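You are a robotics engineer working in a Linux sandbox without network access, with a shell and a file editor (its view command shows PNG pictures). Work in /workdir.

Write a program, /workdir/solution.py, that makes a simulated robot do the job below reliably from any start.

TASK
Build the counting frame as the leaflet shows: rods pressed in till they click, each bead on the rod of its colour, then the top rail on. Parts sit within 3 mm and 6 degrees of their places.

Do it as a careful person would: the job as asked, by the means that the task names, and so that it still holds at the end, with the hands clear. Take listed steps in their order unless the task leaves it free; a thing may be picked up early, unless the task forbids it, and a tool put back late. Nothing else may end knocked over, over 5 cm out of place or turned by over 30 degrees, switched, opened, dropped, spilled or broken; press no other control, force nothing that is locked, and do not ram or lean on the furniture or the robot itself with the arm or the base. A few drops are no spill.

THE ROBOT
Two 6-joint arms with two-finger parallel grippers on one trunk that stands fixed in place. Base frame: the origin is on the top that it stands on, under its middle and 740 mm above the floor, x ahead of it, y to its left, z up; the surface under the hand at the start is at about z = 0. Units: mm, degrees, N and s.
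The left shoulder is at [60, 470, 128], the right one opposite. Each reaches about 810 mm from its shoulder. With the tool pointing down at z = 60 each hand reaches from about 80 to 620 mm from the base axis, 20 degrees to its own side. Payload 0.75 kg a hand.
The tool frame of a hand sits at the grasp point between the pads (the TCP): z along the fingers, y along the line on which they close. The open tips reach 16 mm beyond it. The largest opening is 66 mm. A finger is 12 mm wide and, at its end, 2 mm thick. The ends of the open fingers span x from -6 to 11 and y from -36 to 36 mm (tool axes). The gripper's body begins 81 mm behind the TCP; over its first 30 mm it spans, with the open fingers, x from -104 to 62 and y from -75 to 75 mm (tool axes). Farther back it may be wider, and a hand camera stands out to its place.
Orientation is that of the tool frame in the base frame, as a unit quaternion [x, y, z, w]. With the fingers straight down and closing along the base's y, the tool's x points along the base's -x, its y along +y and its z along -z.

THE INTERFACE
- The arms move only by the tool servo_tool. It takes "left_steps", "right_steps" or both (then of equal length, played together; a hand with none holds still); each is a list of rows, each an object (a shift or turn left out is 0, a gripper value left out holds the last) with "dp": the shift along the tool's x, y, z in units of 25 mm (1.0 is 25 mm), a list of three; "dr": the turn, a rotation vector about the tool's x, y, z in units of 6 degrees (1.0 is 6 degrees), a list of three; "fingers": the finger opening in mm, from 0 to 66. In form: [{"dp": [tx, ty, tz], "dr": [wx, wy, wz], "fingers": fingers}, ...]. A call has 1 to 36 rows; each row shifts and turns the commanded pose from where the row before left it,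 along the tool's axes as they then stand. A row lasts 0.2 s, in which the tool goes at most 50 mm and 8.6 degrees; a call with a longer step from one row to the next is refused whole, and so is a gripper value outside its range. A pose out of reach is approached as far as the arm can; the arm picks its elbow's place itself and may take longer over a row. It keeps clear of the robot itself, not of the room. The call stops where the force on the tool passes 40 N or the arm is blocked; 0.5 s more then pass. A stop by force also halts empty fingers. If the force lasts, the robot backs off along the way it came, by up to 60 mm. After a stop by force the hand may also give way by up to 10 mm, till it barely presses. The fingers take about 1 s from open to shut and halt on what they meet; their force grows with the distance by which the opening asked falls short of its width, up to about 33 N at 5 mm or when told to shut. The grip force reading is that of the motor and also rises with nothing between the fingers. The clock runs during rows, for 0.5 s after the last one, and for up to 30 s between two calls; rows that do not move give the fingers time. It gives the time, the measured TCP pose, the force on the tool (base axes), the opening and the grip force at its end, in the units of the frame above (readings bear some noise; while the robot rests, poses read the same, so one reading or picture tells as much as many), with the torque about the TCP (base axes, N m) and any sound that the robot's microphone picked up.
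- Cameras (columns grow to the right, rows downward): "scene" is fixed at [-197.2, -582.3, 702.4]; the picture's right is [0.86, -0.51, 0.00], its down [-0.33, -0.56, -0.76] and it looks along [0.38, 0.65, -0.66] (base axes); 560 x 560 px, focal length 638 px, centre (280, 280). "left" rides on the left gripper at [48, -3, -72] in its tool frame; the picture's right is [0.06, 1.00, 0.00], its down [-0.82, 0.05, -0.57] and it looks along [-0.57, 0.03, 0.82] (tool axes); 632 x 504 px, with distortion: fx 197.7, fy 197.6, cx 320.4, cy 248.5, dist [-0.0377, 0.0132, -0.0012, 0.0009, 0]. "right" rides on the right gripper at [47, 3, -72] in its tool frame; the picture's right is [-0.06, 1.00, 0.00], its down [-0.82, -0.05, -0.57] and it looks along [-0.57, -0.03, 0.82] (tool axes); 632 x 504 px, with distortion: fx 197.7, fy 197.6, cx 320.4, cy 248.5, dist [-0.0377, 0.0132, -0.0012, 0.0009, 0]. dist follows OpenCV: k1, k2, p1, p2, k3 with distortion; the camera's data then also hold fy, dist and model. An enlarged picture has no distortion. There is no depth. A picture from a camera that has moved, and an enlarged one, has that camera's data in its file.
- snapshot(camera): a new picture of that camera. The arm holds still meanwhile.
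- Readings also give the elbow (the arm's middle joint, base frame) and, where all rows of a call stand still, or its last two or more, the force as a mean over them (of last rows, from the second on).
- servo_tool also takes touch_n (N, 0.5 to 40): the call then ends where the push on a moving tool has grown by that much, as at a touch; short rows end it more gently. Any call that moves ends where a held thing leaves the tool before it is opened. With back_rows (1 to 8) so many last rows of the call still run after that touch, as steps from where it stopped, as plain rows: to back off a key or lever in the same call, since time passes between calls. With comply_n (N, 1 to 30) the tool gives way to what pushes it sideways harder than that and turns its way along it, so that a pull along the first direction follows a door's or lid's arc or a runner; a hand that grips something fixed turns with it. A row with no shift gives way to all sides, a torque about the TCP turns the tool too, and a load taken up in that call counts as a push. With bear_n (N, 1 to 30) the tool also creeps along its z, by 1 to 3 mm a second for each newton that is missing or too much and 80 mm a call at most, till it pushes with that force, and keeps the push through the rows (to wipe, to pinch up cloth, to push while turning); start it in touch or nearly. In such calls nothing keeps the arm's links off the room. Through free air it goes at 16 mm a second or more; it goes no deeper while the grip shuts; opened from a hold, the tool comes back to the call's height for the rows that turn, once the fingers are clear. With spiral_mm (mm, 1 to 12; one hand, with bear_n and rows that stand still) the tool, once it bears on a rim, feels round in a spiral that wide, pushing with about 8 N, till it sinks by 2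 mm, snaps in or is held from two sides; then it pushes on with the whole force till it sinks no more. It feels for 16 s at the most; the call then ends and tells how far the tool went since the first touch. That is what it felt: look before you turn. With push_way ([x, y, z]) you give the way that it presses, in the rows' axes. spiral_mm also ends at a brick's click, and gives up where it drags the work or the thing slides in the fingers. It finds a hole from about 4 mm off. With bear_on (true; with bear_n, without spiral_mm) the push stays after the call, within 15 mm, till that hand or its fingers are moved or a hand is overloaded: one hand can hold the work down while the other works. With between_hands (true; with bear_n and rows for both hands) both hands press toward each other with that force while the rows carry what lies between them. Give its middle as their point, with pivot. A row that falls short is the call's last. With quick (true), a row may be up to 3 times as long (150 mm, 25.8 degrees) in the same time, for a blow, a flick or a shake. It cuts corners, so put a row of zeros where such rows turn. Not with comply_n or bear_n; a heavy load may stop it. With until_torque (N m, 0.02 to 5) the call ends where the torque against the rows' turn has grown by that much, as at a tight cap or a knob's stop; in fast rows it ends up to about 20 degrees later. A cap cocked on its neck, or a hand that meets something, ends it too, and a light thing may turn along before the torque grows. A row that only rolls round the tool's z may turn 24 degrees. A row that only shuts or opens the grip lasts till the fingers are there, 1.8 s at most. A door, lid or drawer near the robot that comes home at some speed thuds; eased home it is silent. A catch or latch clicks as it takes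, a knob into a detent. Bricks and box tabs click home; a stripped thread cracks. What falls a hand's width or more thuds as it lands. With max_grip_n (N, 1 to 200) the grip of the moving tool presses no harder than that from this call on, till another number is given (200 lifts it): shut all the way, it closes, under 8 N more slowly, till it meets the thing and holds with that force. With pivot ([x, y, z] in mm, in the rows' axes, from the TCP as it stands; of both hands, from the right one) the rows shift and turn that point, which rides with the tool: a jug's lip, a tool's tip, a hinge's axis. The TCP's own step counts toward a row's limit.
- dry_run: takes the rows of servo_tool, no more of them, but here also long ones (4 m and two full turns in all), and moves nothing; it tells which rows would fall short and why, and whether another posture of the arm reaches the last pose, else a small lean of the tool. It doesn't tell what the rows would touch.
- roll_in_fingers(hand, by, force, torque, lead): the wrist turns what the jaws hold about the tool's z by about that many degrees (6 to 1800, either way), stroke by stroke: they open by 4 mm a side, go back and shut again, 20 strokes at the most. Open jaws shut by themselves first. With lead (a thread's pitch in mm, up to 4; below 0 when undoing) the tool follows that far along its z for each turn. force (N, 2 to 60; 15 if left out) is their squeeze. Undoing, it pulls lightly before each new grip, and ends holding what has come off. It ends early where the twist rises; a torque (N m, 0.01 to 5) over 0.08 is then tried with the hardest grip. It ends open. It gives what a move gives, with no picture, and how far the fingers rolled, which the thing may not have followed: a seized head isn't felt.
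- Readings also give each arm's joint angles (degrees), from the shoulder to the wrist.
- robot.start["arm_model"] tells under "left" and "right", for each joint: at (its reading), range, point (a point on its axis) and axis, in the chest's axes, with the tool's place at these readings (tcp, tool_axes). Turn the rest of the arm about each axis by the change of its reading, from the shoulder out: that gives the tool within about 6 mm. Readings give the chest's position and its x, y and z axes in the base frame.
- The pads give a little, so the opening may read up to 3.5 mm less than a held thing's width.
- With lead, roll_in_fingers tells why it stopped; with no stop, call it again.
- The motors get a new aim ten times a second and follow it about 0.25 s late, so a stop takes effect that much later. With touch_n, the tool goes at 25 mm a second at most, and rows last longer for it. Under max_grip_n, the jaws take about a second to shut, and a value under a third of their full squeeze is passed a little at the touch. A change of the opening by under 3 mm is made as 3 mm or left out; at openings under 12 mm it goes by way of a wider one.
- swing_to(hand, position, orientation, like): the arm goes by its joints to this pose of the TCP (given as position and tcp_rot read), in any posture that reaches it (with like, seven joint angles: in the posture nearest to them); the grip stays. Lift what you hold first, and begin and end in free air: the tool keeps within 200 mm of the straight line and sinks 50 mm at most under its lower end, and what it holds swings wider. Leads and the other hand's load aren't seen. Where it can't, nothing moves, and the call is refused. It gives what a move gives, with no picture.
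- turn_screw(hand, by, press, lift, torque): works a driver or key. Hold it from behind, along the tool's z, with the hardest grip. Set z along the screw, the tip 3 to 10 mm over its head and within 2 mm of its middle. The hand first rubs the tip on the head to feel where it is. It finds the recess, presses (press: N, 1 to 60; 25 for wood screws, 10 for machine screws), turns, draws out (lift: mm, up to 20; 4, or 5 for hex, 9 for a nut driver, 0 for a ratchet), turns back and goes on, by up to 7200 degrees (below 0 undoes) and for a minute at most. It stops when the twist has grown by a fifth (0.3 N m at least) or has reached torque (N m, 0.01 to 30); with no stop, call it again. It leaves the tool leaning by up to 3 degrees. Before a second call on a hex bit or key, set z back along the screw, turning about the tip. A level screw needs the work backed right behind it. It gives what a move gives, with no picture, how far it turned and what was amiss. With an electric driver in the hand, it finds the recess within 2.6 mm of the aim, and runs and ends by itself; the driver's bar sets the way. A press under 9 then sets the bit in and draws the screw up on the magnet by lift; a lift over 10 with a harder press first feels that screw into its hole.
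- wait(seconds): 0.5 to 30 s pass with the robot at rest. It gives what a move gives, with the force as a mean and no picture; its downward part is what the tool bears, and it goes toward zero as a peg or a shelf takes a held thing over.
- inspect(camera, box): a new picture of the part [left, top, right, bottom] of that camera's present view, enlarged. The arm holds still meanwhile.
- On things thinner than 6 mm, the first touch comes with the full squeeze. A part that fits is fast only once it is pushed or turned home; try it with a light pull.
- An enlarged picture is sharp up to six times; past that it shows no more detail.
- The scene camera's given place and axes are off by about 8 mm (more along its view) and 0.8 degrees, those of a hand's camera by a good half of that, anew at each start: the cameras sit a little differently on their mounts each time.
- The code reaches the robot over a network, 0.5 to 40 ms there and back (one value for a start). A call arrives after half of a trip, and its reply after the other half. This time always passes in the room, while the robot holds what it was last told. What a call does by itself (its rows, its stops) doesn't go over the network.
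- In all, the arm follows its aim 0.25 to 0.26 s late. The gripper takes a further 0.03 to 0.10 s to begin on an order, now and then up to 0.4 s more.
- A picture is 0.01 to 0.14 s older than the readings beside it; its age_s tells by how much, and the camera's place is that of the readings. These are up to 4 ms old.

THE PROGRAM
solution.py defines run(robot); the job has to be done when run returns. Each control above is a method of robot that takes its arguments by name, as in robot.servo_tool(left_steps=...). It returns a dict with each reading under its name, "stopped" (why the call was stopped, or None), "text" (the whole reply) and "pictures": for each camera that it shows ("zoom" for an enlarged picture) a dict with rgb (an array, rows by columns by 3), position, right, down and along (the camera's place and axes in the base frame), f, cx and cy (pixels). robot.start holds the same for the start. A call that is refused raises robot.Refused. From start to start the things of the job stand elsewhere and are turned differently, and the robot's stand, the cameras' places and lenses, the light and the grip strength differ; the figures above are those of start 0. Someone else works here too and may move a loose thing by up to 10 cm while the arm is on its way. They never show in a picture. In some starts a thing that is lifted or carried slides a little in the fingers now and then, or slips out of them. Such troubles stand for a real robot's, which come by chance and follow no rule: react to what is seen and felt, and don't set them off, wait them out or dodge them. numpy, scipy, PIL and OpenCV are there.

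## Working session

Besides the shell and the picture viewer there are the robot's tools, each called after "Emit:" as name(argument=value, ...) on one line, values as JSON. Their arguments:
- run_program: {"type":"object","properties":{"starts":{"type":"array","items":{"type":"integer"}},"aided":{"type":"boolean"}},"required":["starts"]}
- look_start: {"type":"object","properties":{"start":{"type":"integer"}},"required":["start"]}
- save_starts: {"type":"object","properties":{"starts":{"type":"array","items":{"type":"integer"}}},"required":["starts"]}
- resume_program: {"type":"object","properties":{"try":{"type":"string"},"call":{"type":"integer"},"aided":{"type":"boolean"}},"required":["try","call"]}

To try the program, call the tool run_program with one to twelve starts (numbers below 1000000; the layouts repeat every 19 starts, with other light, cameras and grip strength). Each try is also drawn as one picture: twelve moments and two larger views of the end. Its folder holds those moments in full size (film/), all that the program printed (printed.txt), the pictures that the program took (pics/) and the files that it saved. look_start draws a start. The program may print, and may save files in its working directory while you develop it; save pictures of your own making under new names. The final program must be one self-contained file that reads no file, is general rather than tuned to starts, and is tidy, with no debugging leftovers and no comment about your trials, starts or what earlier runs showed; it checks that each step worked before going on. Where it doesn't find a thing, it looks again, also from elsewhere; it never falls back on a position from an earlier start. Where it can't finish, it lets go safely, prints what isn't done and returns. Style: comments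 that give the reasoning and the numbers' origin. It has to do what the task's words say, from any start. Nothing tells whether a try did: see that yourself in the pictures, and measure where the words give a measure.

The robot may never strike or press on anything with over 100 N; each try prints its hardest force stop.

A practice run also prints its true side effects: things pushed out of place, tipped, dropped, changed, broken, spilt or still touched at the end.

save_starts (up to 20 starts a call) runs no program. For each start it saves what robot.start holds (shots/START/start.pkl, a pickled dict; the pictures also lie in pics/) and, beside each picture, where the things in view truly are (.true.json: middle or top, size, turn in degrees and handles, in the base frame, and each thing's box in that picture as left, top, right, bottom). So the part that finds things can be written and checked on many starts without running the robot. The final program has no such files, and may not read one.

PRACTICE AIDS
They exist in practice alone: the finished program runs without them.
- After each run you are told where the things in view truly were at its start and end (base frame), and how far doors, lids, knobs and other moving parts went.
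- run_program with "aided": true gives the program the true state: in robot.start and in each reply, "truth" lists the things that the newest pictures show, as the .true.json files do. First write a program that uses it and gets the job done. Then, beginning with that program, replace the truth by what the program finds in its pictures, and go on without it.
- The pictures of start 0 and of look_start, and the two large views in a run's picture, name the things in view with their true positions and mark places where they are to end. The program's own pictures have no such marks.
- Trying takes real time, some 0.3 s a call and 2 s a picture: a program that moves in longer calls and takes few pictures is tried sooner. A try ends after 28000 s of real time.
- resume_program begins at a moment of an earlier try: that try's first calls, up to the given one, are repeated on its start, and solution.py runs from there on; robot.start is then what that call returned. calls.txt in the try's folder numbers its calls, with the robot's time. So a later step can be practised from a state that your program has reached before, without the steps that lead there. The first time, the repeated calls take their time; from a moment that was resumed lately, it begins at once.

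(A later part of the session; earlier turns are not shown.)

```bash
cd /workdir && cat src/80_job.py
```

```text
# -------------------------------------------------------------------- the job

# Where the left hand looks round from: x, y, heading and lean, 330 mm up; the
# right hand does so mirrored. The second set is for what the first didn't show.
STATIONS = ([(80, 230, 0, -8), (260, 230, 0, 0), (370, 230, 0, 18)],
            [(150, 120, -60, 10), (300, 150, -45, 15), (160, 260, 90, 0), (330, 330, 45, 10)])

# Hardest push. A rod clicks at about 15 N, and slides in the fingers at 20 to 26 N.
PUSH = {ROD: 22, PIN: 32, RAIL: 12}


class Job:
    def __init__(self, robot):
        self.troubles = (Trouble, robot.Refused, ValueError)   # the last is from a fit with nothing to go by
        self.room = Room()
        self.hands = [Hand(robot, side, self.room) for side in ("left", "right")]
        self.todo = leaflet_steps()
        self.base = None
        self.built = {}     # the parts on the base, by their steps
        self.doubted = []   # places where a close look didn't bear out a part

    # ---- knowing where things are

    def loose(self, shape, colour=None):
        return [part for part in self.room.parts if part.shape is shape and part.colour == colour
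                and part.held is None and part not in self.built.values()]

    def set_base(self, place):
        self.base.place = place
        for step, part in self.built.items():
            part.place = step.seat(place, step.ends)

    def call_on(self, hand):
        """Only one hand is over the table at a time."""
        for other in self.hands:
            if other is not hand:
                other.park()

    def views(self, stations):
        for hand in self.hands:
            self.call_on(hand)
            for x, y, heading, lean in stations:
                goal = pose(downward(hand.sign * heading, lean), (x, hand.sign * y, 330))
                if hand.reaches(goal) and hand.can_go(goal):
                    hand.travel(goal)
                    yield hand.look()

    def get_ready(self):
        """Until the table has been looked over, the hands stay above the tallest
        thing on it, the leaflet."""
        self.room.put("unseen", flat(500, 0, 0), (800, 1000, 270))
        sights = (sight_base(picture) for stations in STATIONS for picture in self.views(stations))
        place = next((sight for sight in sights if sight is not None), None)
        if place is None:
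            raise Trouble("the base isn't to be seen")
        place = flat(*place[:2, 3], yaw_of(place))
        for hand in self.hands:
            self.call_on(hand)
            place = calibrate(hand, place, known=hand is not self.hands[0])
        self.base = Part(BASE, place)

    def survey(self):
        """Find everything afresh. If parts for the next step are lacking, look from
        more places, then at that step's seat, and then for any that lie askew."""
        pictures, step = [], self.todo[0]
        held = [hand.part for hand in self.hands if hand.part]
        for stations in STATIONS:
            pictures += self.views(stations)
            base, leaflet, tray = find_board(pictures, BASE), find_leaflet(pictures), find_tray(pictures)
            if base is None or leaflet is None:
                continue
            self.room.boxes.pop("unseen", None)
            self.room.put_leaflet(leaflet)
            if tray is not None:
                self.room.put_tray(tray)
            self.set_base(base)
            self.built.pop(step, None)
            blocks, self.room.parts = self.loose(BLOCK), [self.base, *self.built.values(), *held]
            self.add_loose(pictures, blocks)
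            if held or not self.lacks(step):
                return
        if base is None or leaflet is None:
            raise Trouble("the base or the leaflet isn't to be seen")
        self.look_at_seat(step)
        if step not in self.built:
            self.add_strays(pictures, step)

    def lacks(self, step):
        return len(self.loose(*step.kind)) < sum(other.kind == step.kind for other in self.todo)

    def add_loose(self, pictures, known_blocks):
        """Add the things that lie or stand as they usually do."""
        for picture, part in product(pictures, self.built.values()):
            picture.blot_out(apply(part.place, part.shape.corners))
        places = {board: find_board(pictures, board) for board in (BLOCK, RAIL)}
        for block in known_blocks:   # it may just be hidden
            if places[BLOCK] is None and not any(BLOCK.has_left(picture, block.place) for picture in pictures):
                places[BLOCK] = block.place
        found = [Part(board, place) for board, place in places.items() if place is not None]
        boards = [self.base, *found]
        if places[BLOCK] is not None:
            found += [Part(ROD, pose(pos=hole - UP * (ROD.sunk + 1))) for hole in apply(places[BLOCK], BLOCK.holes)
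                      if rod_stands(pictures, hole)]
        beads = [Part(BEAD, place, colour) for colour in BEADS for place in find_beads(pictures, colour, boards)]
        found += [bead for bead in beads if self.room.gap_at(bead.middle) > 2]   # neither on a rod nor on the leaflet
        # What still seems to be at a doubted place lies askew there.
        self.room.parts += [part for part in found if all(np.linalg.norm(part.middle - at) > 6 for at in self.doubted)]

    def close_looks(self, hands, points):
        """Up to three pictures by these hands, from sides 25 degrees apart; first
        from where the points look largest."""
        options, sides = [], []
        for hand in hands:
            tools = hand.tool_at(hand.viewpoints(points))
            sights = unit(points - (tools @ hand.mount)[:, None, :3, 3])
            options += [(sight, hand, tool) for sight, tool in zip(sights, tools)]
        for sight, hand, tool in sorted(options, key=lambda option: -option[0].var(0).sum()):
            if len(sides) < 3 and all(angle_between(sight.mean(0), side) > 25 for side in sides):
                sides.append(sight.mean(0))
                self.call_on(hand)
                if hand.can_go(tool):
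                    hand.travel(tool)
                    yield hand.look(points, margin=25)

    def look_at_seat(self, step):
        """A part may be in its seat though its step didn't end well, as when it slipped out just above it."""
        part = Part(step.shape, step.seat(self.base.place, step.ends), step.colour)
        if self.is_seated(self.hover(step, part), step, part):
            self.built[step] = part
            self.room.parts.append(part)

    def add_strays(self, pictures, step):
        """Take close looks at the four likeliest places, until no part is lacking."""
        shape, tried = step.shape, []
        for middle, axis in find_strays(pictures, shape, step.colour, self.room):
            if len(tried) == 4 or not self.lacks(step):
                break
            if any(np.linalg.norm(middle - other) < 15 for other in tried) or self.room.gap_at(middle) < 0:
                continue
            tried.append(middle)
            looks = self.close_looks(self.hands, middle + np.outer([-0.5, 0.5], axis) * shape.size.max())
            fit = next(filter(None, (shape.fit_askew(picture, middle, axis) for picture in looks)), None)
            if fit and self.room.gap_at((part := Part(shape, fit.pose, step.colour)).middle) > 2:   # not a known one
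                self.room.parts.append(part)

    def check_unmoved(self, picture):
        """Someone may have moved a thing."""
        for part in self.room.parts:
            if isinstance(part.shape, Board) and part.held is None and part.shape.has_left(picture, part.place):
                raise Trouble(f"the {part} isn't where it was")

    def sight(self, hand, part):
        """The fit of a part that should be under the hand, or None. If it can't be
        made out from here, the hand looks from elsewhere and comes back."""
        here, corners = hand.tool, apply(part.place, part.shape.corners)
        fit = part.shape.fit(hand.look(corners), part.place)
        if fit is None:
            fits = (part.shape.fit(picture, part.place) for picture in self.close_looks([hand], corners))
            if fit := next(filter(None, fits), None):
                hand.travel(here)
        return fit

    def locate(self, hand, part):
        if not (fit := self.sight(hand, part)):
            raise Trouble(f"the {part} isn't where it was")
        return fit

    def locate_base(self, hand, step):
        self.set_base(levelled(self.locate(hand, self.base), BASE.holes[step.hole]))

    def is_seated(self, hand, step, part, within=3.0):
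        """Whether a hand above a step's seat sees the part in it, no more than so far too high."""
        self.locate_base(hand, step)
        part.place = step.seat(self.base.place, step.ends)
        corners = apply(part.place, part.shape.corners)
        if step.shape is BEAD:
            return BEAD.tops_stack(hand.look(corners), part.place)
        fit = self.sight(hand, part)
        return fit is not None and (apply(fit.pose, part.shape.corners) - corners)[:, 2].max() < within

    def measure_grip(self, hand):
        """A part shifts as the fingers shut and may slide on the way, so see how it sits in them.
        Its outline can settle on the fingers' edges instead, hence several first guesses."""
        part = hand.part
        shape, guess = part.shape, hand.tool @ part.held
        picture = hand.look(apply(guess, shape.corners), margin=6, past_load=False)
        slack = (4, 1, 4, 1.5, 5, 0.01 if shape.is_round else 1.5)
        fits = [Fit(picture, shape.held_outline, guess, slack, 3, UP * shape.grip_height, (x, 0, z))
                for x in (0, -5, 5) for z in (0, -5, 5)]
        fit = max(fits, key=lambda fit: fit.support - 0.03 * fit.stray)
        if fit.support < 0.5:
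            return None
        part.held = inv(hand.tool) @ fit.pose
        return fit

    # ---- handling parts

    def take(self, hand, part, way, held):
        """Shut the fingers on a part."""
        shape, part.place = part.shape, way
        self.call_on(hand)
        hand.grip(shape.opening, rest=0)
        with hand.trying(way @ inv(held)):
            hand.travel(shifted(way @ inv(held), UP * shape.clear), self.check_unmoved)
            self.doubted.append(part.middle)
            fit = self.locate(hand, part)
            self.doubted.pop()
            askew = isinstance(shape, Rod) or angle_between(fit.pose[:3, 2], UP) > 6
            part.place = fit.pose if askew else levelled(fit, UP * shape.size[2], fit.pose[2, 3])
            goal = part.place @ inv(held)
            hand.shift(shifted(goal, UP * 3))
            hand.trim(goal, (0, 0, PAD), within=0.8)
            hand.grip(0, rest=2)
            if not hand.holds(shape):
                hand.grip(shape.opening)
                raise Trouble(f"the fingers didn't shut on the {part}")
        hand.part, part.held, hand.clicked = part, held, False

    def pick(self, hand, part, way, held):
        """Take a part and lift it out of the block or the tray; less far under the
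        arm's own shoulder. A rod that leans in its hole comes out along its length."""
        self.take(hand, part, way, held)
        out = part.place[:3, 2] if angle_between(part.place[:3, 2], UP) < 30 else UP
        lifts = [shifted(hand.tool, out * rise) for rise in (30, 13)]
        hand.shift(max(lifts, key=lambda tool: min(3, hand.gap(hand.joints_for(tool))[0])))

    def let_go(self, hand, place, rise):
        part, above = hand.part, shifted(hand.tool, UP * rise)
        hand.relax()
        hand.grip(part.shape.opening, rest=2)
        hand.part, part.held, part.place = None, None, place
        hand.shift(above)

    def lay_aside(self, hand, spot):
        part = hand.part
        _, way = best_drop(hand, part, part.held, spot, part.shape.clear)
        hand.travel(shifted(way @ inv(part.held), UP * part.shape.clear), self.check_unmoved)
        self.measure_grip(hand)
        goal = way @ inv(part.held)
        hand.shift(shifted(goal, UP * 5))
        hand.lower(goal, part.held[:3, 3], 5, short=-1)
        self.let_go(hand, way, part.shape.clear)

    def set_down(self, hand):
        """Lay the held part on a free spot. A hand that gets to none hasn't left
        the place that it took the part from, and lowers it there."""
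        part = hand.part
        options = (best_drop(hand, part, part.held, spot, part.shape.clear)
                   for spot in free_spots(self.room, [hand], part.shape)[::5])
        for way in islice((way for score, way in options if score > -10), 8):
            if hand.can_work(way @ inv(part.held), part.shape.clear):
                return self.lay_aside(hand, way)
        if hand.lower(shifted(hand.tool, -UP * hand.height(hand.q)), part.held[:3, 3], 5) > 3 and hand.pressing < 5:
            raise Trouble(f"there is no room to set the {part} down")
        hand.shun(hand.tool)
        self.let_go(hand, hand.tool @ part.held, part.shape.clear)

    def choose(self, parts, goal, rise, for_fitting=True):
        """The easiest way to take one of these parts for a goal that the robot allows, or None."""
        while plan := best_carry(self.hands, parts, goal, rise, for_fitting):
            hand, part, way, held, end = plan
            self.call_on(hand)
            if hand.can_work(way @ inv(held), part.shape.clear) and hand.can_work(end @ inv(held), rise):
                return plan[:4]
        return None

    def relay(self, parts, goal, rise):
        """Where no hand can bring one of these parts to a goal in one go, lay it
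        on the mat where one can. Gives the way to take it from there, or None."""
        shape = parts[0].shape
        for spot in free_spots(self.room, self.hands, shape)[:12 + 2 * len(shape.rests)]:
            if (best_carry(self.hands, [Part(shape, spot)], goal, rise)
                    and (first := self.choose(parts, spot, shape.clear, for_fitting=False))):
                self.pick(*first)
                self.lay_aside(first[0], spot)
                return self.choose([first[1]], goal, rise)
        return None

    def fetch(self, step):
        """Take up a part for this step; first any that has fallen onto the base, where it is in the way."""
        loose, goal = self.loose(*step.kind), step.seat(self.base.place, step.free)
        fallen = [part for part in loose if BASE.is_under(self.base.place, apply(part.place, part.shape.cloud)).any()]
        for parts in filter(None, (fallen, loose)):
            if plan := self.choose(parts, goal, step.rise) or self.relay(parts, goal, step.rise):
                self.pick(*plan)
                return plan[0]
        raise Trouble(f"the {step} is out of reach" if loose else f"no {step} is to be found")

    def aim(self, hand, step):
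        """The tool's pose for letting the part go, from fresh looks at the base and the part."""
        part = hand.part
        score, way = best_drop(hand, part, part.held, step.seat(self.base.place, step.free), step.rise)
        if score == -np.inf:
            self.set_down(hand)
            raise Trouble(f"the {step} can't be put on as it is held")
        own = inv(self.base.place) @ way
        above = shifted(way @ inv(part.held), UP * step.rise)
        view = view_past_rail(hand, above, self.base.place) if step.shape is RAIL else above
        with hand.trying(view):
            hand.travel(view, self.check_unmoved)
            self.locate_base(hand, step)
        planned = part.held
        if not self.measure_grip(hand):
            self.set_down(hand)
            raise Trouble(f"the {step} has twisted in the fingers")
        if view is not above or np.linalg.norm(turn_of(planned[:3, :3].T @ part.held[:3, :3])) > 4:
            hand.shift(shifted(self.base.place @ own @ inv(part.held), UP * step.rise))
        return self.base.place @ own @ inv(part.held)

    def thread(self, hand, step):
        """Bring the held part into its hole or onto its rod, lifting it and taking
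        aim again when it catches. The camera is least sure of how far ahead of it the
        part is, so later tries also go a little beyond and short of the aim. Gives
        the tool's pose for letting go."""
        for ahead in (0, 0, -1.5, 1.5):
            goal = self.aim(hand, step)
            goal = shifted(goal, ahead * unit(-goal[:3, 0] * [1, 1, 0]))
            # A bead is on once it is past the rod's shoulder; the rod and the rail go on to their seats.
            level = max(step.free, step.meets - 22)
            inside, point = shifted(goal, UP * (level - step.free)), hand.part.held[:3, 3]
            ready = hand.lifted(inside, point, step.meets + 3 - level)
            hand.shift(shifted(ready, UP * 2))
            hand.trim(ready, point)
            if hand.lower(inside, point, 12, short=0 if step.shape is BEAD else 5) < 2:
                return goal
            hand.shift(shifted(goal, UP * step.rise))
        hand.shun(goal)
        raise Trouble(f"the {step} catches each time")

    def mount(self, hand, step):
        part, goal = hand.part, self.thread(hand, step)
        if step.shape is BEAD:
            hand.shift(goal)
        else:
            hand.lower(goal, part.held[:3, 3], PUSH[step.shape], short=-5)
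            if hand.pressing < 5 and not hand.clicked:
                raise Trouble(f"the {step} met no seat")
        self.built[step], step.clicked = part, hand.clicked
        self.let_go(hand, step.seat(self.base.place, step.ends), step.rise)

    def press_home(self, step):
        """A rod that hasn't clicked stands straight in its hole once it is let go.
        Taken by its pin, it can't slide in the fingers: their tips bear on its shoulder."""
        rod = self.built[step]
        rod.shape = PIN
        plan = self.choose([rod], rod.place, PIN.clear)
        if plan is None:
            raise Trouble(f"the {step} is out of reach")
        hand = plan[0]
        self.take(*plan)
        hand.lower(hand.tool, rod.held[:3, 3], PUSH[PIN], short=-8)
        step.clicked = hand.clicked
        self.let_go(hand, rod.place, PIN.clear)
        return hand

    def hover(self, step, part):
        """Bring a hand to where it would be after putting this part on."""
        goal = step.seat(self.base.place, step.free)
        options = [(*best_drop(hand, part, inv(grasp), goal, step.rise), hand, grasp, cost)
                   for hand in self.hands for cost, grasp in part.shape.grasps(True)]
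        score, way, hand, grasp, _ = max(options, key=lambda option: option[0] - option[4])
        if score == -np.inf:
            raise Trouble(f"the {step} is out of reach")
        self.call_on(hand)
        hand.travel(shifted(way @ grasp, UP * step.rise), self.check_unmoved)
        return hand

    def confirm(self, hand, step):
        """See that the part sits where it should. A rod stands 1 mm high before it
        clicks, so one that hasn't been heard has to be seen lower than that."""
        if step.shape is ROD and not step.clicked:
            hand = self.press_home(step)
        if not self.is_seated(hand, step, self.built[step], 0.7 if step.shape is ROD and not step.clicked else 3):
            raise Trouble(f"the {step} isn't in its seat")

    def do(self, step):
        if step in self.built:
            hand = self.hover(step, self.built[step])
        else:
            hand = next((hand for hand in self.hands if hand.part), None) or self.fetch(step)
            self.call_on(hand)
            self.mount(hand, step)
        with hand.trying(shifted(hand.tool, -UP * step.rise)):
            self.confirm(hand, step)

    def work(self):
        failures, surveyed = 0, False
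        while self.todo and failures < 5:
            try:
                if self.base is None:
                    self.get_ready()
                for hand in self.hands:
                    if hand.part and failures > 1:   # it may go better with another grip
                        self.set_down(hand)
                if not surveyed:
                    self.survey()
                self.do(self.todo[0])
                self.todo.pop(0)
                failures, surveyed, self.doubted = 0, True, []
            except self.troubles as trouble:
                print(f"Looking again: {trouble}.")
                failures, surveyed = failures + 1, False

    def leave(self):
        """Set down what is still held, and take the hands away."""
        for hand in self.hands:
            try:
                if hand.part:
                    self.set_down(hand)
                hand.park()
            except self.troubles as trouble:
                print(f"Not cleared away: {trouble}.")


def run(robot):
    job = Job(robot)
    job.work()
    job.leave()
    print("Not done: " + ", ".join(map(str, job.todo)) + "." if job.todo else "The counting frame is built.")
```

```bash
cd /workdir && cat src/10_geom.py src/20_arm.py
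```

```text
"""Build the counting frame as its leaflet shows: three rods into the base, three
red, two blue and four yellow beads onto them, then the top rail.

Rods, beads and rail have about half a mm of play, while the fingertips lie
several mm from where they are read. So each arm is first calibrated against the
base, with its own camera. For every part the hand then looks at it, takes it,
looks at the base and at the part in its fingers, lowers it by feel and looks at
the result. When a step goes wrong, the table is surveyed anew and the step is
tried again.
"""

from contextlib import contextmanager
from itertools import islice, permutations, product

import cv2
import numpy as np
from scipy.ndimage import gaussian_filter1d
from scipy.optimize import least_squares
from scipy.spatial.transform import Rotation

# ------------------------------------------------------------------ geometry
# Lengths are in mm and angles in degrees; a pose is a 4 x 4 matrix.

UP = np.array([0.0, 0.0, 1.0])


def pose(rot=None, pos=(0, 0, 0)):
    rot = np.eye(3) if rot is None else np.asarray(rot)
    pos = np.asarray(pos, float)
    out = np.zeros(np.broadcast_shapes(rot.shape[:-2], pos.shape[:-1]) + (4, 4))
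    out[..., :3, :3], out[..., :3, 3], out[..., 3, 3] = rot, pos, 1
    return out


def inv(m):
    return np.linalg.inv(m)


def apply(m, points):
    return np.asarray(points, float) @ m[:3, :3].T + m[:3, 3]


def turn(vec):
    """Rotation matrix (or a stack of them) of a rotation vector."""
    return Rotation.from_rotvec(vec, degrees=True).as_matrix()


def turn_of(rot):
    return Rotation.from_matrix(rot).as_rotvec(degrees=True)


def nudge(x):
    """Pose of a small shift x[:3] and turn x[3:]."""
    return pose(turn(x[3:]), x[:3])


def flat(x, y, yaw, z=0.0):
    """Pose of a thing that stands level."""
    return pose(turn(UP * yaw), (x, y, z))


def shifted(m, by):
    return pose(pos=by) @ m


def yaw_of(m):
    return np.degrees(np.arctan2(m[1, 0], m[0, 0]))


def unit(v):
    return v / (np.linalg.norm(v, axis=-1, keepdims=True) + 1e-12)


def wrap(angle):
    return (angle + 180) % 360 - 180


def angle_about(axis, u, v):
    """Signed turn about axis that takes u to v."""
    along = (u @ axis) * (v @ axis)
    return np.degrees(np.arctan2(np.cross(u, v) @ axis, np.sum(u * v, -1) - along))


def angle_between(u, v):
    return np.degrees(np.arccos(np.clip(np.sum(unit(u) * unit(v), -1), -1, 1)))


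def pointing(axis):
    """Axes with x along this one and y level."""
    side = unit(np.cross(UP, axis) + (0, 1e-6, 0))
    return np.array([axis, side, np.cross(axis, side)]).T


def downward(heading, lean=0.0):
    """Tool axes with the fingers down and the camera looking toward heading;
    with lean, the fingers point that far toward heading as well."""
    return turn(UP * heading) @ turn([0, -lean, 0]) @ np.diag([-1.0, 1.0, -1.0])


def between(a, b, step=25.0, swing=7.0):
    """Poses along the straight way from a (left out) to b."""
    vec = turn_of(a[:3, :3].T @ b[:3, :3])
    way = b[:3, 3] - a[:3, 3]
    count = int(max(np.linalg.norm(way) / step, np.linalg.norm(vec) / swing)) + 1
    share = np.arange(1, count + 1)[:, None] / count
    return pose(a[:3, :3] @ turn(share * vec), a[:3, 3] + share * way)


class Trouble(Exception):
    """A step did not work; the caller may look again and retry."""


# ------------------------------------------------------------------ the arms

JOINTS = [0, 1, 3, 4, 5, 6]   # the third of the seven readings has no range
STIFFNESS = np.array([800, 4600, 4000, 1500, 1500, 200])   # N mm per degree, measured by pressing


class Chain:
    """Kinematics of one arm, from robot.start["arm_model"]."""

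    def __init__(self, start, side):
        model = start["arm_model"][side]
        chest = pose(Rotation.from_matrix(np.array(start["chest axes"]).T).as_matrix(),
                     start["chest position"])
        self.at = np.array(model["at"])[JOINTS]
        self.limits = np.array(model["range"])[JOINTS]
        self.points = apply(chest, np.array(model["point"])[JOINTS])
        self.axes = unit(np.array(model["axis"])[JOINTS] @ chest[:3, :3].T)
        self.home = chest @ pose(Rotation.from_matrix(np.array(model["tool_axes"]).T).as_matrix(),
                                 model["tcp"])
        self.shoulder = self.points[1]

    def spin(self, joint, angle):
        return turn(np.multiply.outer(angle - self.at[joint], self.axes[joint]))

    def forward(self, q):
        m = np.eye(4)
        for j, point in enumerate(self.points):
            rot = self.spin(j, np.asarray(q)[..., j])
            m = m @ pose(rot, point - rot @ point)
        return m @ self.home

    def forearm(self, q):
        """Points from the elbow to the wrist, for a stack of joint angles."""
        shoulder, elbow, wrist = self.points[[1, 2, 4]]
        upper = self.spin(0, q[:, 0]) @ self.spin(1, q[:, 1])
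        along = upper @ self.spin(2, q[:, 2]) @ (wrist - elbow)
        return (shoulder + upper @ (elbow - shoulder))[:, None] + np.linspace(0, 1, 9)[:, None] * along[:, None]

    def inverse(self, tool):
        """Joint angles for a pose or a stack of poses, elbow up and wrist bent
        down as at the start. The three wrist axes meet in one point, so that
        point fixes the first three joints. Out of reach, the elbow comes out
        straight, which in_range refuses."""
        tools = tool.reshape(-1, 4, 4)
        shoulder, elbow, wrist = self.points[[1, 2, 4]]
        upper, fore = np.linalg.norm(elbow - shoulder), np.linalg.norm(wrist - elbow)
        goal = (tools @ np.append(apply(inv(self.home), wrist), 1))[:, :3] - shoulder

        def inner_angle(span):
            return np.degrees(np.arccos(np.clip(
                (upper ** 2 + fore ** 2 - span ** 2) / (2 * upper * fore), -1, 1)))

        q = np.tile(self.at, (len(tools), 1))
        q[:, 0] += angle_about(self.axes[0], wrist - shoulder, goal)
        q[:, 2] += inner_angle(np.linalg.norm(wrist - shoulder)) - inner_angle(np.linalg.norm(goal, axis=1))
        folded = elbow - shoulder + self.spin(2, q[:, 2]) @ (wrist - elbow)
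        q[:, 1] += angle_about(self.axes[1], folded, np.einsum("nji,nj->ni", self.spin(0, q[:, 0]), goal))
        arm = self.spin(0, q[:, 0]) @ self.spin(1, q[:, 1]) @ self.spin(2, q[:, 2])
        rest = arm.transpose(0, 2, 1) @ tools[:, :3, :3]
        home_x, _, home_z = self.home[:3, :3].T
        q[:, 3] += angle_about(self.axes[3], home_z, rest[:, :, 2])
        q[:, 4] += angle_between(wrist - elbow, rest[:, :, 2]) - angle_between(wrist - elbow, home_z)
        rest = (self.spin(3, q[:, 3]) @ self.spin(4, q[:, 4])).transpose(0, 2, 1) @ rest
        q[:, 5] += angle_about(self.axes[5], home_x, rest[:, :, 0])
        return wrap(q).reshape(tool.shape[:-2] + (6,))

    def in_range(self, q, spare=0):
        """The joints keep 3 degrees, their play, from their ends, and elbow and
        wrist stay bent, away from their singular postures. Plans keep some degrees spare."""
        inside = np.all((q > self.limits[:, 0] + 3 + spare) & (q < self.limits[:, 1] - 3 - spare), -1)
        return inside & (q[..., 2] > 18 + 1.5 * spare) & (q[..., 4] > 10 + 2 * spare)

    def jacobian(self, q, point=(0, 0, 0)):
        """Shift of a point of the tool and turn of the tool per degree of each joint."""
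        now, moved = self.forward(q), self.forward(q + 0.01 * np.eye(6))
        shift = (moved @ np.append(point, 1))[:, :3] - apply(now, point)
        return np.hstack([shift, turn_of(moved[:, :3, :3] @ now[:3, :3].T)]).T / 0.01


class Arm:
    """One arm: its readings, its true pose, and moves that allow for its play."""

    def __init__(self, robot, side):
        self.robot, self.side = robot, side
        self.sign = 1 if side == "left" else -1
        self.chain = Chain(robot.start, side)
        self.zero = np.zeros(6)       # true minus read joint angles, set by calibrate
        self.stand = np.eye(4)        # how far the arm's foot is from its drawn place, likewise
        self.clicked = False          # set by any click that is heard
        self.pressing = 0.0           # the force that the last lowering ended with
        self.read(robot.start)
        camera = robot.start["pictures"][side]
        axes = Rotation.from_matrix(np.array([camera[k] for k in ("right", "down", "along")]).T)
        self.mount = inv(self.chain.home) @ pose(axes.as_matrix(), camera["position"])
        self.command, self.in_step = self.q.copy(), False

    def read(self, reply):
        """Joint readings come in steps of 0.1 degrees, which is 0.9 mm at the
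        hand; the TCP reading (0.1 mm) refines them."""
        q = np.array(reply[self.side + "_joint angles"])[JOINTS]
        now = self.chain.forward(q)
        rot = Rotation.from_quat(reply[self.side + "_tcp_rot"]).as_matrix()
        miss = np.r_[reply[self.side + "_position"] - now[:3, 3], turn_of(rot @ now[:3, :3].T)]
        weight = 1 / np.array([0.1, 0.1, 0.1, 0.05, 0.05, 0.05])
        system = np.vstack([self.chain.jacobian(q) * weight[:, None], np.eye(6) / 0.04])
        self.q = q + np.linalg.lstsq(system, np.r_[miss * weight, np.zeros(6)], rcond=None)[0]
        self.width = reply[self.side + "_width"]
        self.clicked |= any(sound in line for line in reply.get("text", "").splitlines()
                            for sound in ("snap", "click") if line.startswith("heard"))

    def tool_at(self, q):
        return self.stand @ self.chain.forward(q + self.zero)

    @property
    def tool(self):
        return self.tool_at(self.q)

    def joints_for(self, tool):
        return self.chain.inverse(inv(self.stand) @ tool) - self.zero

    def reaches(self, tool):
        return self.chain.in_range(self.joints_for(tool), 4)

    def rows(self, commands, step=45, swing=8.4):
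        """Joint commands as rows, one row each unless it would be too long."""
        last, rows = self.chain.forward(self.command), []
        for goal in self.chain.forward(np.array(commands)):
            for nxt in between(last, goal, step, swing):
                change = inv(last) @ nxt
                rows.append({"dp": (change[:3, 3] / 25).tolist(),
                             "dr": (turn_of(change[:3, :3]) / 6).tolist()})
                last = nxt
        return rows

    def allows(self, path):
        """Whether the robot, which keeps clear of its own body, would go through these joint angles."""
        chosen = np.unique(np.linspace(0, len(path) - 1, 30).round().astype(int))
        rows = self.rows(path[chosen], step=1000, swing=180)
        return "short" not in self.robot.dry_run(**{self.side + "_steps": rows})["text"]

    def send(self, commands, fingers=None, rest=0, **options):
        """Play joint commands. Gives whether they were played to their end."""
        rows = self.rows(commands)
        if fingers is not None:
            rows[0]["fingers"] = float(fingers)
        rows += [{}] * rest
        for first in range(0, len(rows), 36):
            reply = self.robot.servo_tool(**{self.side + "_steps": rows[first:first + 36]}, **options)
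            self.read(reply)
            if reply["stopped"] or "out of reach" in reply["text"]:
                # The robot has put its command back to about where the tool is.
                self.command, self.in_step = self.q.copy(), False
                return False
        self.command = np.array(commands[-1])
        return True

    def lag(self, q):
        """How far friction keeps each joint behind its command while its angle
        falls (row 0) or grows (row 1), as measured on the arms in free air. The
        shoulder also sags, the more the farther out the elbow and the hand are."""
        shoulder, elbow = self.chain.points[1:3]
        outward = self.chain.spin(0, q[0]) @ np.cross(self.chain.axes[1], UP)
        upper = self.chain.spin(0, q[0]) @ self.chain.spin(1, q[1]) @ (elbow - shoulder)
        load = (0.85 * upper + 1.3 * (self.chain.forward(q)[:3, 3] - shoulder)) @ outward / 100
        return np.array([[-0.15, -0.6 - 0.22 * load, -0.72, -0.17, -0.2, -0.15],
                         [0.15, 0.4 - 0.085 * load, -0.03, 0.1, 0.2, 0.15]])

    def get_in_step(self):
        """Rows are relative to a command that is never read out, and its tally
        here drifts; swing_to sets it outright. Midway in the play, nothing moves."""
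        self.command = self.q + self.lag(self.q).mean(0)
        goal = self.chain.forward(self.command)
        self.read(self.robot.swing_to(hand=self.side, position=goal[:3, 3].tolist(),
                                      orientation=Rotation.from_matrix(goal[:3, :3]).as_quat().tolist()))
        self.in_step = True

    def follow(self, path, **options):
        """Go through joint angles, each joint commanded ahead by its lag. A
        joint that is already in place keeps its command and so stays put."""
        reached, command, commands = self.q, self.command, []
        for q in path:
            moves = np.abs(q - reached) > 0.06
            command = np.where(moves, q + np.where(q > reached, *self.lag(q)[::-1]), command)
            reached = np.where(moves, q, reached)
            commands.append(command)
        return self.send(commands, **options)

    def fine_joints(self, goal, point):
        """Waist (sideways), shoulder (height) and wrist (in and out) make the fine moves.
        The elbow has more play; it stands in where a leaning wrist no longer moves in and out."""
        ways = unit(self.chain.jacobian(self.joints_for(goal) + self.zero, point)[:3].T)
        return [0, 1, 4 if abs(np.linalg.det(ways[[0, 1, 4]])) > 0.35 else 2]

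    def trim(self, goal, point=(0, 0, 0), within=0.5, high=1.2):
        """Bring a point of the tool to where the goal pose puts it. A joint that slips
        comes to rest about a mm off at random, so each is asked again only while it is off."""
        fine = self.fine_joints(goal, point)
        for n in range(16):
            miss = apply(goal, point) - apply(self.tool, point)
            levers = self.chain.jacobian(self.q + self.zero, point)[:3, fine]
            change = np.linalg.solve(levers, miss)
            # The shoulder's share is let be while the height is good, so the others make up for it.
            if abs(miss[2]) < high:
                change = np.insert(np.linalg.solve(levers[:2, [0, 2]], miss[:2]), 1, 0)
            off = np.abs(change) * np.linalg.norm(levers, axis=0) > within * (1 + n / 16)
            if not off.any():
                return True
            way = np.sign(change)
            asked = self.q[fine] + change + np.where(way > 0, *self.lag(self.q)[::-1, fine])
            # One that hasn't answered yet is asked a little harder.
            asked = way * np.maximum(way * asked, way * self.command[fine] + 0.07)
            command = self.q + self.lag(self.q).mean(0)   # midway in their play, the others don't creep
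            command[fine] = np.where(off, asked, command[fine])
            if not self.send([command]):
                break
        return False

    def lifted(self, goal, point, height):
        """The pose from which lower() arrives at the goal: a point of the tool
        straight above its place there, all but the fine joints already as they will be."""
        q, fine = self.joints_for(goal), self.fine_joints(goal, point)
        for _ in range(3):
            miss = apply(goal, point) + UP * height - apply(self.tool_at(q), point)
            q[fine] += np.linalg.solve(self.chain.jacobian(q + self.zero, point)[:3, fine], miss)
        return self.tool_at(q)

    def lower(self, goal, point, force, short=0.0):
        """Lower a point of the tool in short steps to where the goal pose puts it
        (or that far short of it), but end at a click or when it presses with this force.
        Gives the height that is lacking.

        The force reading carries too much friction to tell a light touch; how far
        the shoulder stays behind tells it better. The other joints are commanded
        ahead by what that force bends them, so that the push is straight."""
        target, asked, self.pressing = apply(goal, point) + UP * short, self.q[1], 0.0
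        fine = self.fine_joints(goal, point)
        for _ in range(40):
            miss = target - apply(self.tool, point)
            if miss[2] > -0.7 or self.clicked or self.pressing > force:
                break
            levers = self.chain.jacobian(self.q + self.zero, point)[:3]
            bend = -levers[2] * np.degrees(1) / STIFFNESS   # degrees per N
            step = max(0.3, 3 * bend[1])
            miss[2] = max(miss[2], step * levers[2, 1])
            change = np.zeros(6)
            change[fine] = np.linalg.solve(levers[:, fine], miss)
            lag = self.lag(self.q)
            off = np.abs(change) * np.linalg.norm(levers, axis=0) > 0.7
            command = self.q + np.where(off, change + np.where(change > 0, *lag[::-1]), lag.mean(0))
            command += max(0.0, self.pressing) * bend
            asked += step
            command[1] = asked + lag[1, 1]
            went = self.send([command])
            self.pressing = (asked - self.q[1]) / bend[1] if went else np.inf
        return (apply(self.tool, point) - target)[2]

    def relax(self):
        """Stop pressing, without moving."""
        self.send([self.q + self.lag(self.q).mean(0)])

    def grip(self, opening, rest=1, **options):
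        return self.send([self.command], fingers=opening, rest=rest, **options)
```

```bash
cd /workdir && cat src/30_vision.py src/40_parts.py
```

```text
# -------------------------------------------------------------------- vision

# Hue (degrees), least and most saturation, least brightness of what is looked
# for, after the picture is balanced so that the mat has the colour MAT_RGB.
MAT_RGB = np.array([0.40, 0.50, 0.425])
COLOURS = {"mat": (85, 175, 0.10, 0.55, 0.2),
           "lit mat": (85, 175, 0.10, 0.55, 0.35),   # brighter than its mirror image on the fingers
           "wood": (16, 40, 0.36, 0.76, 0.16),
           "red": (-15, 14, 0.48, 1.0, 0.25),
           "blue": (200, 250, 0.46, 1.0, 0.22),
           "yellow": (41, 62, 0.53, 1.0, 0.30),
           "cream": (30, 84, 0.03, 0.28, 0.48),      # the rods
           "grey": (0, 360, 0.0, 0.09, 0.3),         # the tray
           "paper": (0, 360, 0.0, 0.20, 0.62)}


def white_balance(rgb):
    """Channel gains that give the mat, the only green thing, its usual colour."""
    rgb = cv2.blur(rgb.astype(np.float32) / 255, (5, 5))
    hue, saturation, value = cv2.split(cv2.cvtColor(rgb, cv2.COLOR_RGB2HSV))
    green = (hue > 85) & (hue < 175) & (saturation > 0.1) & (value > 0.15)
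    return MAT_RGB / np.median(rgb[green], 0)


class Picture:
    """A picture together with the true pose of the camera that took it."""

    def __init__(self, data, camera, gains):
        self.camera = camera
        self.focal = np.array([data["f"], data.get("fy", data["f"])])
        self.centre = np.array([data["cx"], data["cy"]]) - 0.5   # pixel middles are whole numbers here
        self.lens = np.array(data.get("dist", np.zeros(5)))
        self.rgb = (data["rgb"] * gains / 255).astype(np.float32)
        self.size = np.array(self.rgb.shape[1::-1])
        self.clear = np.ones(self.rgb.shape[:2], np.uint8)   # 0 where a held part blocks the view
        self.light = self.rgb ** 2.2   # blur shifts an edge unless it is sought in linear light
        self.hsv = cv2.cvtColor(cv2.GaussianBlur(self.rgb, (0, 0), 0.8), cv2.COLOR_RGB2HSV)

    def through_lens(self, x, y):
        k1, k2, p1, p2, k3 = self.lens
        r2 = x * x + y * y
        gain = 1 + r2 * (k1 + r2 * (k2 + r2 * k3))
        return np.stack([x * gain + 2 * p1 * x * y + p2 * (r2 + 2 * x * x),
                         y * gain + p1 * (r2 + 2 * y * y) + 2 * p2 * x * y], -1) * self.focal + self.centre

    def pixel(self, points):
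        """Where points lie in the picture; what is behind the camera lands outside it."""
        p = apply(inv(self.camera), points)
        depth = np.maximum(p[..., 2], 0.4 * np.hypot(p[..., 0], p[..., 1]) + 1e-6)
        return self.through_lens(p[..., 0] / depth, p[..., 1] / depth)

    def on_level(self, pixels, z):
        """Where the lines of sight of pixels meet the height z."""
        ray = (pixels - self.centre) / self.focal
        for _ in range(8):
            ray += (pixels - self.through_lens(ray[..., 0], ray[..., 1])) / self.focal
        ray = np.insert(ray, 2, 1, -1) @ self.camera[:3, :3].T
        return self.camera[:3, 3] + ray * (z - self.camera[2, 3]) / np.minimum(ray[..., 2:], -1e-3)

    def blot_out(self, points):
        cv2.fillConvexPoly(self.clear, cv2.convexHull(self.pixel(points).astype(np.int32)), 0)

    def shows(self, pixels):
        return np.all((pixels > 4) & (pixels < self.size - 5), -1) & (sample(self.clear, pixels[None])[0] > 0)

    def mask(self, colour):
        low, high, weak, strong, dark = COLOURS[colour]
        hue, saturation, value = cv2.split(self.hsv)
        return (((hue - low) % 360 <= high - low) & (saturation >= weak) & (saturation <= strong)
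                & (value > dark) & (self.clear > 0))

    def patches(self, colour):
        """The outlines, in pixels, of all but the smallest patches of a colour."""
        outlines, _ = cv2.findContours(self.mask(colour).astype(np.uint8), cv2.RETR_EXTERNAL, cv2.CHAIN_APPROX_NONE)
        return [outline[:, 0].astype(float) for outline in outlines if cv2.contourArea(outline) > 25]

    def share(self, colour, points):
        """Share of the points that show this colour."""
        if len(points) == 0:
            return 0.0
        return float(np.mean(sample(self.mask(colour).astype(np.float32), self.pixel(points)[None])))

    def edges(self, points, tangents, reach):
        """Seek the edge across each outline point, within reach (mm). Gives its
        pixel, the direction of the search and whether there is an edge."""
        middle = self.pixel(points)
        along = unit(self.pixel(points + 0.2 * tangents) - middle)
        across = along @ np.array([[0.0, 1.0], [-1.0, 0.0]])
        span = max(1.5, reach * self.scale(points))
        steps = np.arange(-span - 3, span + 3.01, 0.25)
        line = middle[:, None] + steps[:, None] * across[:, None]
        profile = sum(sample(self.light, line + k * along[:, None]) for k in (-1.5, 0, 1.5)) / 3
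        slope = np.linalg.norm(gaussian_filter1d(profile, 3.5, axis=1, order=1), axis=2)
        peaks = (slope >= np.roll(slope, 1, 1)) & (slope > np.roll(slope, -1, 1)) & (np.abs(steps) <= span)
        # The root keeps a strong edge nearby from outweighing a fair one in the right place.
        best = np.argmax(peaks * np.sqrt(slope) * np.exp(-0.7 * (steps / span) ** 2), 1)
        rows = np.arange(len(best))
        before, peak, after = (slope[rows, best + k] for k in (-1, 0, 1))
        offset = steps[best] + 0.125 * np.clip((before - after) / (before - 2 * peak + after - 1e-12), -1, 1)
        grain = 0.0002 + 0.007 * profile[rows, best].mean(1) ** 0.55   # twice the slope that grain makes
        found = peaks[rows, best] & (peak > grain) & self.shows(middle)
        return middle + offset[:, None] * across, across, found

    def scale(self, points):
        """Pixels per mm at these points."""
        return self.focal[0] / max(20.0, np.median(apply(inv(self.camera), points)[:, 2]))


def sample(image, pixels):
    return cv2.remap(image, pixels.astype(np.float32), None, cv2.INTER_LINEAR, borderMode=cv2.BORDER_CONSTANT)


def ring(centre, radius, count=16):
    """Points and tangents of a level circle."""
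    angle = np.arange(count) * 2 * np.pi / count
    out = np.stack([np.cos(angle), np.sin(angle), 0 * angle], 1)
    return np.asarray(centre, float) + radius * out, np.cross(UP, out)


def stroke(a, b, spacing=4.0):
    """Points and tangents of a straight edge."""
    a, b = np.asarray(a, float), np.asarray(b, float)
    count = max(2, int(np.linalg.norm(b - a) / spacing))
    return a + (np.arange(count)[:, None] + 0.5) / count * (b - a), np.tile(unit(b - a), (count, 1))


def silhouette(profile, eye, spacing):
    """Points and tangents of the outline of a convex turned body, seen from eye.
    profile lists its radii and heights."""
    cloud = np.vstack([ring((0, 0, z), radius, 72)[0] for radius, z in profile])
    sight = unit(cloud.mean(0) - eye)
    plane = np.linalg.svd(sight[None])[2][1:]
    rays = cloud - eye
    hull = cloud[cv2.convexHull((rays @ plane.T / (rays @ sight)[:, None] * 1000).astype(np.float32),
                                returnPoints=False)[:, 0]]
    hull = np.vstack([hull, hull[:1]])
    # Spread the points evenly as the eye sees them.
    way = np.r_[0, np.cumsum(np.linalg.norm(np.diff(hull @ plane.T, axis=0), axis=1))]
    steps = np.arange(spacing / 2, way[-1] - 0.3, spacing)
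    before, points, after = (np.stack([np.interp(steps + k, way, hull[:, i]) for i in range(3)], 1)
                             for k in (-0.3, 0, 0.3))
    return points, unit(after - before)


def joined(parts):
    return tuple(np.vstack(column) for column in zip(*parts))


class Fit:
    """Pose of a thing, found by laying its outline on the edges in a picture.

    outline(eye) gives points and tangents in the thing's own frame. slack says
    how far it may be shifted and turned (about pivot) from the guess; reach,
    how far the first edges are sought from the guess shifted by first."""

    def __init__(self, picture, outline, guess, slack, reach=4.0, pivot=(0, 0, 0), first=(0, 0, 0)):
        x, slack, pivot = np.r_[first, np.zeros(3)], np.asarray(slack, float), pose(pos=pivot)

        def moved(x):
            return guess @ pivot @ nudge(x) @ inv(pivot)

        self.pose, self.support, self.doubt, self.stray = moved(x), 0.0, slack, 0.0
        for span in (reach, reach, reach / 2, reach / 4, 0.6):
            points, tangents = outline(apply(inv(self.pose), picture.camera[:3, 3]))
            placed = apply(self.pose, points)
            seen, across, found = picture.edges(placed, tangents @ self.pose[:3, :3].T, span)
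            if found.sum() < 8:
                return
            noise = max(0.4, span * picture.scale(placed) / 4)
            # Neighbouring points err alike, so that all of them count as about 25.
            weight = np.sqrt(min(1.0, 25 / found.sum()))

            def misses(x):
                off = picture.pixel(apply(moved(x), points[found])) - seen[found]
                return np.sum(off * across[found], 1) / noise

            def cost(x):
                miss = misses(x)
                return np.r_[weight * np.sign(miss) * np.sqrt(np.log1p(miss ** 2)), x / slack]

            result = least_squares(cost, x, x_scale=slack, max_nfev=15)
            x = result.x
            self.pose = moved(x)
        self.hits = np.zeros(len(points), bool)
        self.hits[found] = np.abs(misses(x)) < 2
        self.support, self.stray = self.hits.mean(), np.linalg.norm(x / slack)
        self.doubt = np.sqrt(np.diag(np.linalg.inv(result.jac.T @ result.jac)))


GRID = 2.0   # mm per cell of the maps below


def ground_map(pictures, colour, heights, middle, span):
    """Map of the table around middle: 1 where a thing of that colour stands,
    -1 on the mat, 0 where that isn't seen. A place belongs to a block only if
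    the block shows at both its foot's and its top's height, which takes the
    side faces out."""
    steps = np.arange(-span, span + 1, GRID)
    places = np.stack(np.meshgrid(middle[0] + steps, middle[1] + steps), -1)
    votes = []
    for picture in pictures:
        signs = picture.mask(colour).astype(np.float32) - picture.mask("mat")
        votes.append(np.min([sample(signs, picture.pixel(np.insert(places, 2, z, -1))) for z in heights], 0))
    return (np.sum(votes, 0) / np.maximum(1, np.sum(np.abs(votes), 0))).astype(np.float32), places


def best_rectangle(ground, places, length, width, yaws=range(0, 180, 3), open_side=False):
    """Score (1 at best) and pose of the rectangle that is fullest inside and
    has the most mat around it. With open_side, what lies on its +y side doesn't count."""

    def mean_over(part):
        """Cells that aren't seen, as in deep shade, are left out as long as they are few."""
        total, seen = (cv2.filter2D(values, -1, (part / part.sum()).astype(np.float32),
                                    borderType=cv2.BORDER_CONSTANT) for values in (ground, np.abs(ground)))
        return total / np.maximum(seen, 0.6)

    half = np.hypot(length, width) / 2 // GRID + 8
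    cells = np.insert(np.stack(np.meshgrid(*[np.arange(-half, half + 1) * GRID] * 2), -1), 2, 0, -1)
    best = (-1.0, None)
    for yaw in yaws:
        own = cells @ turn(UP * yaw)
        outside = np.maximum(np.abs(own[..., 0]) - length / 2, np.abs(own[..., 1]) - width / 2)
        rim = (outside > 0) & (outside < 12) & ~(open_side & (own[..., 1] > 0))
        full, around = mean_over(outside <= 0), mean_over(rim)
        score = 0.5 * np.minimum(full, -around) + 0.25 * (full - around)
        cell = np.unravel_index(score.argmax(), score.shape)
        if score[cell] > best[0]:
            best = (float(score[cell]), flat(*places[cell], yaw))
    return best


# ----------------------------------------------------------------- the parts
# Sizes are measured on the parts. A thing's own frame has its origin in the
# middle of its underside, z up and x along its length.

PITCH = 62.0                                 # between the holes of base and rail
ROD_COLOURS = ("red", "blue", "yellow")      # the dots along the base's x
BEADS = {"red": 3, "blue": 2, "yellow": 4}   # in the leaflet's order
PAD = 11.0                                   # the pads pinch about 5 mm behind the fingertips (z = 16)
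LEVEL = (20, 20, 1.5, 0.4, 0.4, 8)           # slack of a thing that lies flat; z and tilt allow for the arm


class Shape:
    """What is the same for all parts of a kind. The fingers close along its y."""
    spins = np.arange(0, 360, 15)   # turns about z that leave it the same
    is_round = True
    clear = 40.0                    # this far above their grip, the fingers are free of it
    offsets = (0,)                  # how far along it the grip can be moved for mere carrying
    steepest = 50                   # and how far the fingers may lean then
    rests = [np.eye(4)]             # its poses when it is laid down at the origin

    def grasp(self, lean, offset=0):
        """The tool's pose in the part's frame."""
        axes = downward(0, lean)
        lengthwise = np.eye(3)[self.size.argmax()]
        return pose(axes, UP * self.grip_height + lengthwise * offset - PAD * axes[:, 2])

    def grasps(self, for_fitting):
        """Grasps with what speaks against them, the plainest first. A part that
        is only to be laid elsewhere can be held in more ways."""
        leans, offsets = range(-self.steepest, self.steepest + 1, 10), self.offsets
        if for_fitting:
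            leans, offsets = self.leans, (0,)
        return sorted(((0.4 * abs(lean) + 0.1 * abs(offset), self.grasp(lean, offset))
                       for lean in leans for offset in offsets), key=lambda entry: entry[0])

    def ways(self, place):
        """All poses in which it stands just as it does in this one."""
        return place @ pose(turn(np.outer(self.spins, UP)))

    def fit_askew(self, picture, middle, axis):
        """Of a part that lies anyhow, about this middle and with its length along this
        axis. The guess can be a cm off, so the search begins from several places, and
        again from the best. So free a fit also finds edges on other things, hence the
        high support that is asked of it."""
        pivot, slack = UP * self.size[2] / 2, (12, 12, 12, 15, 15, 0.01 if self.is_round else 15)
        aside, fits = unit(np.cross(middle - picture.camera[:3, 3], axis)), []
        for axes in self.attitudes(axis):
            guess = pose(axes, middle - axes @ pivot)
            for way in (aside, axis) * 2:
                fits.append(max((Fit(picture, self.full_outline, shifted(guess, way * by), slack, 8, pivot)
                                 for by in (0, -7, 7, -14, 14)), key=lambda fit: fit.support))
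                guess = fits[-1].pose
        fit = max(fits, key=lambda fit: fit.support)
        return fit if fit.support > 0.82 and apply(fit.pose, pivot)[2] > 2 else None

    @property
    def thickness(self):
        return self.size[1]

    @property
    def corners(self):
        return np.array([(x, y, z) for z in (1, 0) for x, y in ((-1, -1), (1, -1), (1, 1), (-1, 1))]
                        ) * self.size * [0.5, 0.5, 1]

    @property
    def cloud(self):
        """Points all over its box."""
        lines = [np.linspace(low, high, 2 + int((high - low) / 12))
                 for low, high in zip(self.corners.min(0), self.corners.max(0))]
        return np.stack(np.meshgrid(*lines), -1).reshape(-1, 3)


class Board(Shape):
    """A wooden block with three holes in a row."""
    spins, is_round = np.array([0, 180]), False
    leans = (0, 10, -10, 20, -20, 30, -30, 40, -40)
    grip_height, opening, offsets = 7.0, 44.0, (0, 35, -35, 65, -65)
    tint, rests = "wood", [flat(0, 0, yaw) for yaw in range(0, 180, 45)]

    def __init__(self, name, size, pitch, dots=False):
        self.name, self.size = name, np.array(size, float)
        self.holes = np.array([[k * pitch, 0, size[2]] for k in (-1, 0, 1)])
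        self.dots = self.holes - [0, 28, 0] if dots else []
        self.face = self.cloud[self.cloud[:, 2] == size[2]]

    def outline(self, eye):
        top = self.corners[:4]
        return joined([stroke(a, b) for a, b in zip(top, np.roll(top, -1, 0))]
                      + [ring(dot, 6) for dot in self.dots])

    def full_outline(self, eye):
        """With the holes, which stand in for ends that can't be seen."""
        return joined([self.outline(eye)] + [ring(hole - UP, 4, 14) for hole in self.holes])

    held_outline = full_outline

    def is_under(self, place, points):
        return np.all(np.abs(apply(inv(place), points)[..., :2]) < self.size[:2] / 2, -1)

    def attitudes(self, axis):
        return [pointing(axis)]

    def seek(self, pictures, middle, span):
        ground = ground_map(pictures, "wood", (1, self.size[2] - 1), middle, span)
        return best_rectangle(*ground, *self.size[:2])

    def shows(self, picture, place, colour, inset=3):
        """Share of its top, as far as that is in the picture, that has this colour."""
        face = apply(place, self.face * (1 - 2 * inset / self.size * [1, 1, 0]))
        face = face[picture.shows(picture.pixel(face))]
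        return picture.share(colour, face) if len(face) > 12 else 0.0

    def has_left(self, picture, place):
        """Whether the mat shows where it was. The outer 12 mm don't count, as the
        hands themselves drag things a little."""
        return self.shows(picture, place, "lit mat", inset=12) > 0.2

    def fit(self, picture, guess):
        """None if it isn't there. Its long edges would also fit if it had been
        slid along them, so its ends count too, and no mat may show on it. The
        fingers and a held rail can hide two thirds of its outline."""
        fit = Fit(picture, self.outline, guess, LEVEL, 6)
        crosswise = np.abs(self.outline(None)[1][:, 1]) > 0.7
        there = (fit.support > 0.2 and fit.hits[crosswise].sum() >= 5
                 and self.shows(picture, fit.pose, "mat") < 0.05 and self.shows(picture, fit.pose, "wood") > 0.2)
        return fit if there else None


class Rod(Shape):
    name, size = "rod", np.array([10.0, 10.0, 124.0])
    shoulder = 108.0      # above it is the pin, 7 mm thick, that takes the rail
    sunk = 20.0           # how deep it sits in the base (21 in the block)
    grip_height = 82.0    # the fingertips stay well above the base, the palm above the pin
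    opening, clear = 30.0, 68.0
    leans = (0, 10, 20, 30, 40, 50, 60, -10, -20, -30, -40, -50, -60)   # from 50 on, they serve a lying rod too
    tint, steepest, offsets = "cream", 130, (0, 18, -35, -70)
    rests = [np.eye(4)] + [flat(0, 0, yaw) @ pose(turn([0, 90, 0]), (-62, 0, 5)) for yaw in range(0, 360, 45)]

    def attitudes(self, axis):
        return [np.eye(3)] + [pointing(way * axis) @ turn([0, 90, 0]) for way in (1, -1)]

    def outline(self, eye, hidden=(0, 0)):
        """hidden is a stretch of its length that can't be seen."""
        body = silhouette([(3.8, 0), (5, 2), (5, 107)], eye, 1.5)
        pin = silhouette([(3.5, 108), (3.5, 121.5), (2.3, 124)], eye, 1.0)
        points, tangents = joined([body, pin])
        z = points[:, 2]
        shown = ((z < 105) | (z > 112)) & ~((z >= hidden[0]) & (z < hidden[1]))
        return points[shown], tangents[shown]

    full_outline = outline

    def held_outline(self, eye):
        return self.outline(eye, hidden=(self.grip_height - 10, 105))

    def fit(self, picture, guess):
        """Its foot may be in a hole."""
        fit = Fit(picture, lambda eye: self.outline(eye, hidden=(-1, 24)), guess, (4, 4, 1, 2.5, 2.5, 0.01), 6,
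                  UP * self.sunk)
        return fit if fit.support > 0.7 else None


class PinHeldRod(Rod):
    """A rod that is taken by its pin, the fingertips just above its shoulder."""
    thickness, grip_height, clear = 7.0, Rod.shoulder + 6.5, 36.0


class Bead(Shape):
    name, size = "bead", np.array([34.0, 34.0, 15.0])
    grip_height, opening = 7.5, 46.0
    leans = (0, 10, 20, 30)
    profile = [(10.8 + 6.2 * np.cos(angle), 7.5 + side * (1.3 + 6.2 * np.sin(angle)))
               for angle in np.linspace(0, np.pi / 2, 7) for side in (-1, 1)]

    def outline(self, eye):
        return joined([silhouette(self.profile, eye, 2.0), ring((0, 0, 13.6), 5.6, 20)])

    full_outline = held_outline = outline

    def attitudes(self, axis):
        return [np.eye(3)] + [turn(turn(UP * heading)[0] * tilt) for tilt in (30, 80) for heading in range(0, 360, 72)]

    def fit(self, picture, guess):
        fit = Fit(picture, self.outline, guess, (6, 6, 2, 2, 2, 0.01), 4, UP * 7.5)
        return fit if fit.support > 0.6 else None

    def shows(self, picture, place, colour):
        return picture.share(colour, apply(place, ring((0, 0, 14), 11)[0]))

    def tops_stack(self, picture, seat):
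        """The beads on a rod look much alike, so the outline has to fit better here than one bead lower."""
        here, below = (Fit(picture, self.outline, shifted(seat, -UP * drop), (0.8, 0.8, 0.8, 1, 1, 0.01), 1.5).support
                       for drop in (0, self.size[2]))
        return here > max(0.45, below + 0.05)


BASE = Board("base", (210, 76, 28), PITCH, dots=True)
BLOCK = Board("rod block", (160, 55, 28), 50)
RAIL = Board("top rail", (170, 26, 14), PITCH)
ROD, PIN, BEAD = Rod(), PinHeldRod(), Bead()


class Part:
    """One thing. place is its pose in the room; held, its pose in the tool."""

    def __init__(self, shape, place, colour=None):
        self.shape, self.place, self.colour, self.held = shape, place, colour, None

    @property
    def middle(self):
        return apply(self.place, UP * self.shape.size[2] / 2)

    def __str__(self):
        return f"{self.colour} bead" if self.colour else self.shape.name
```

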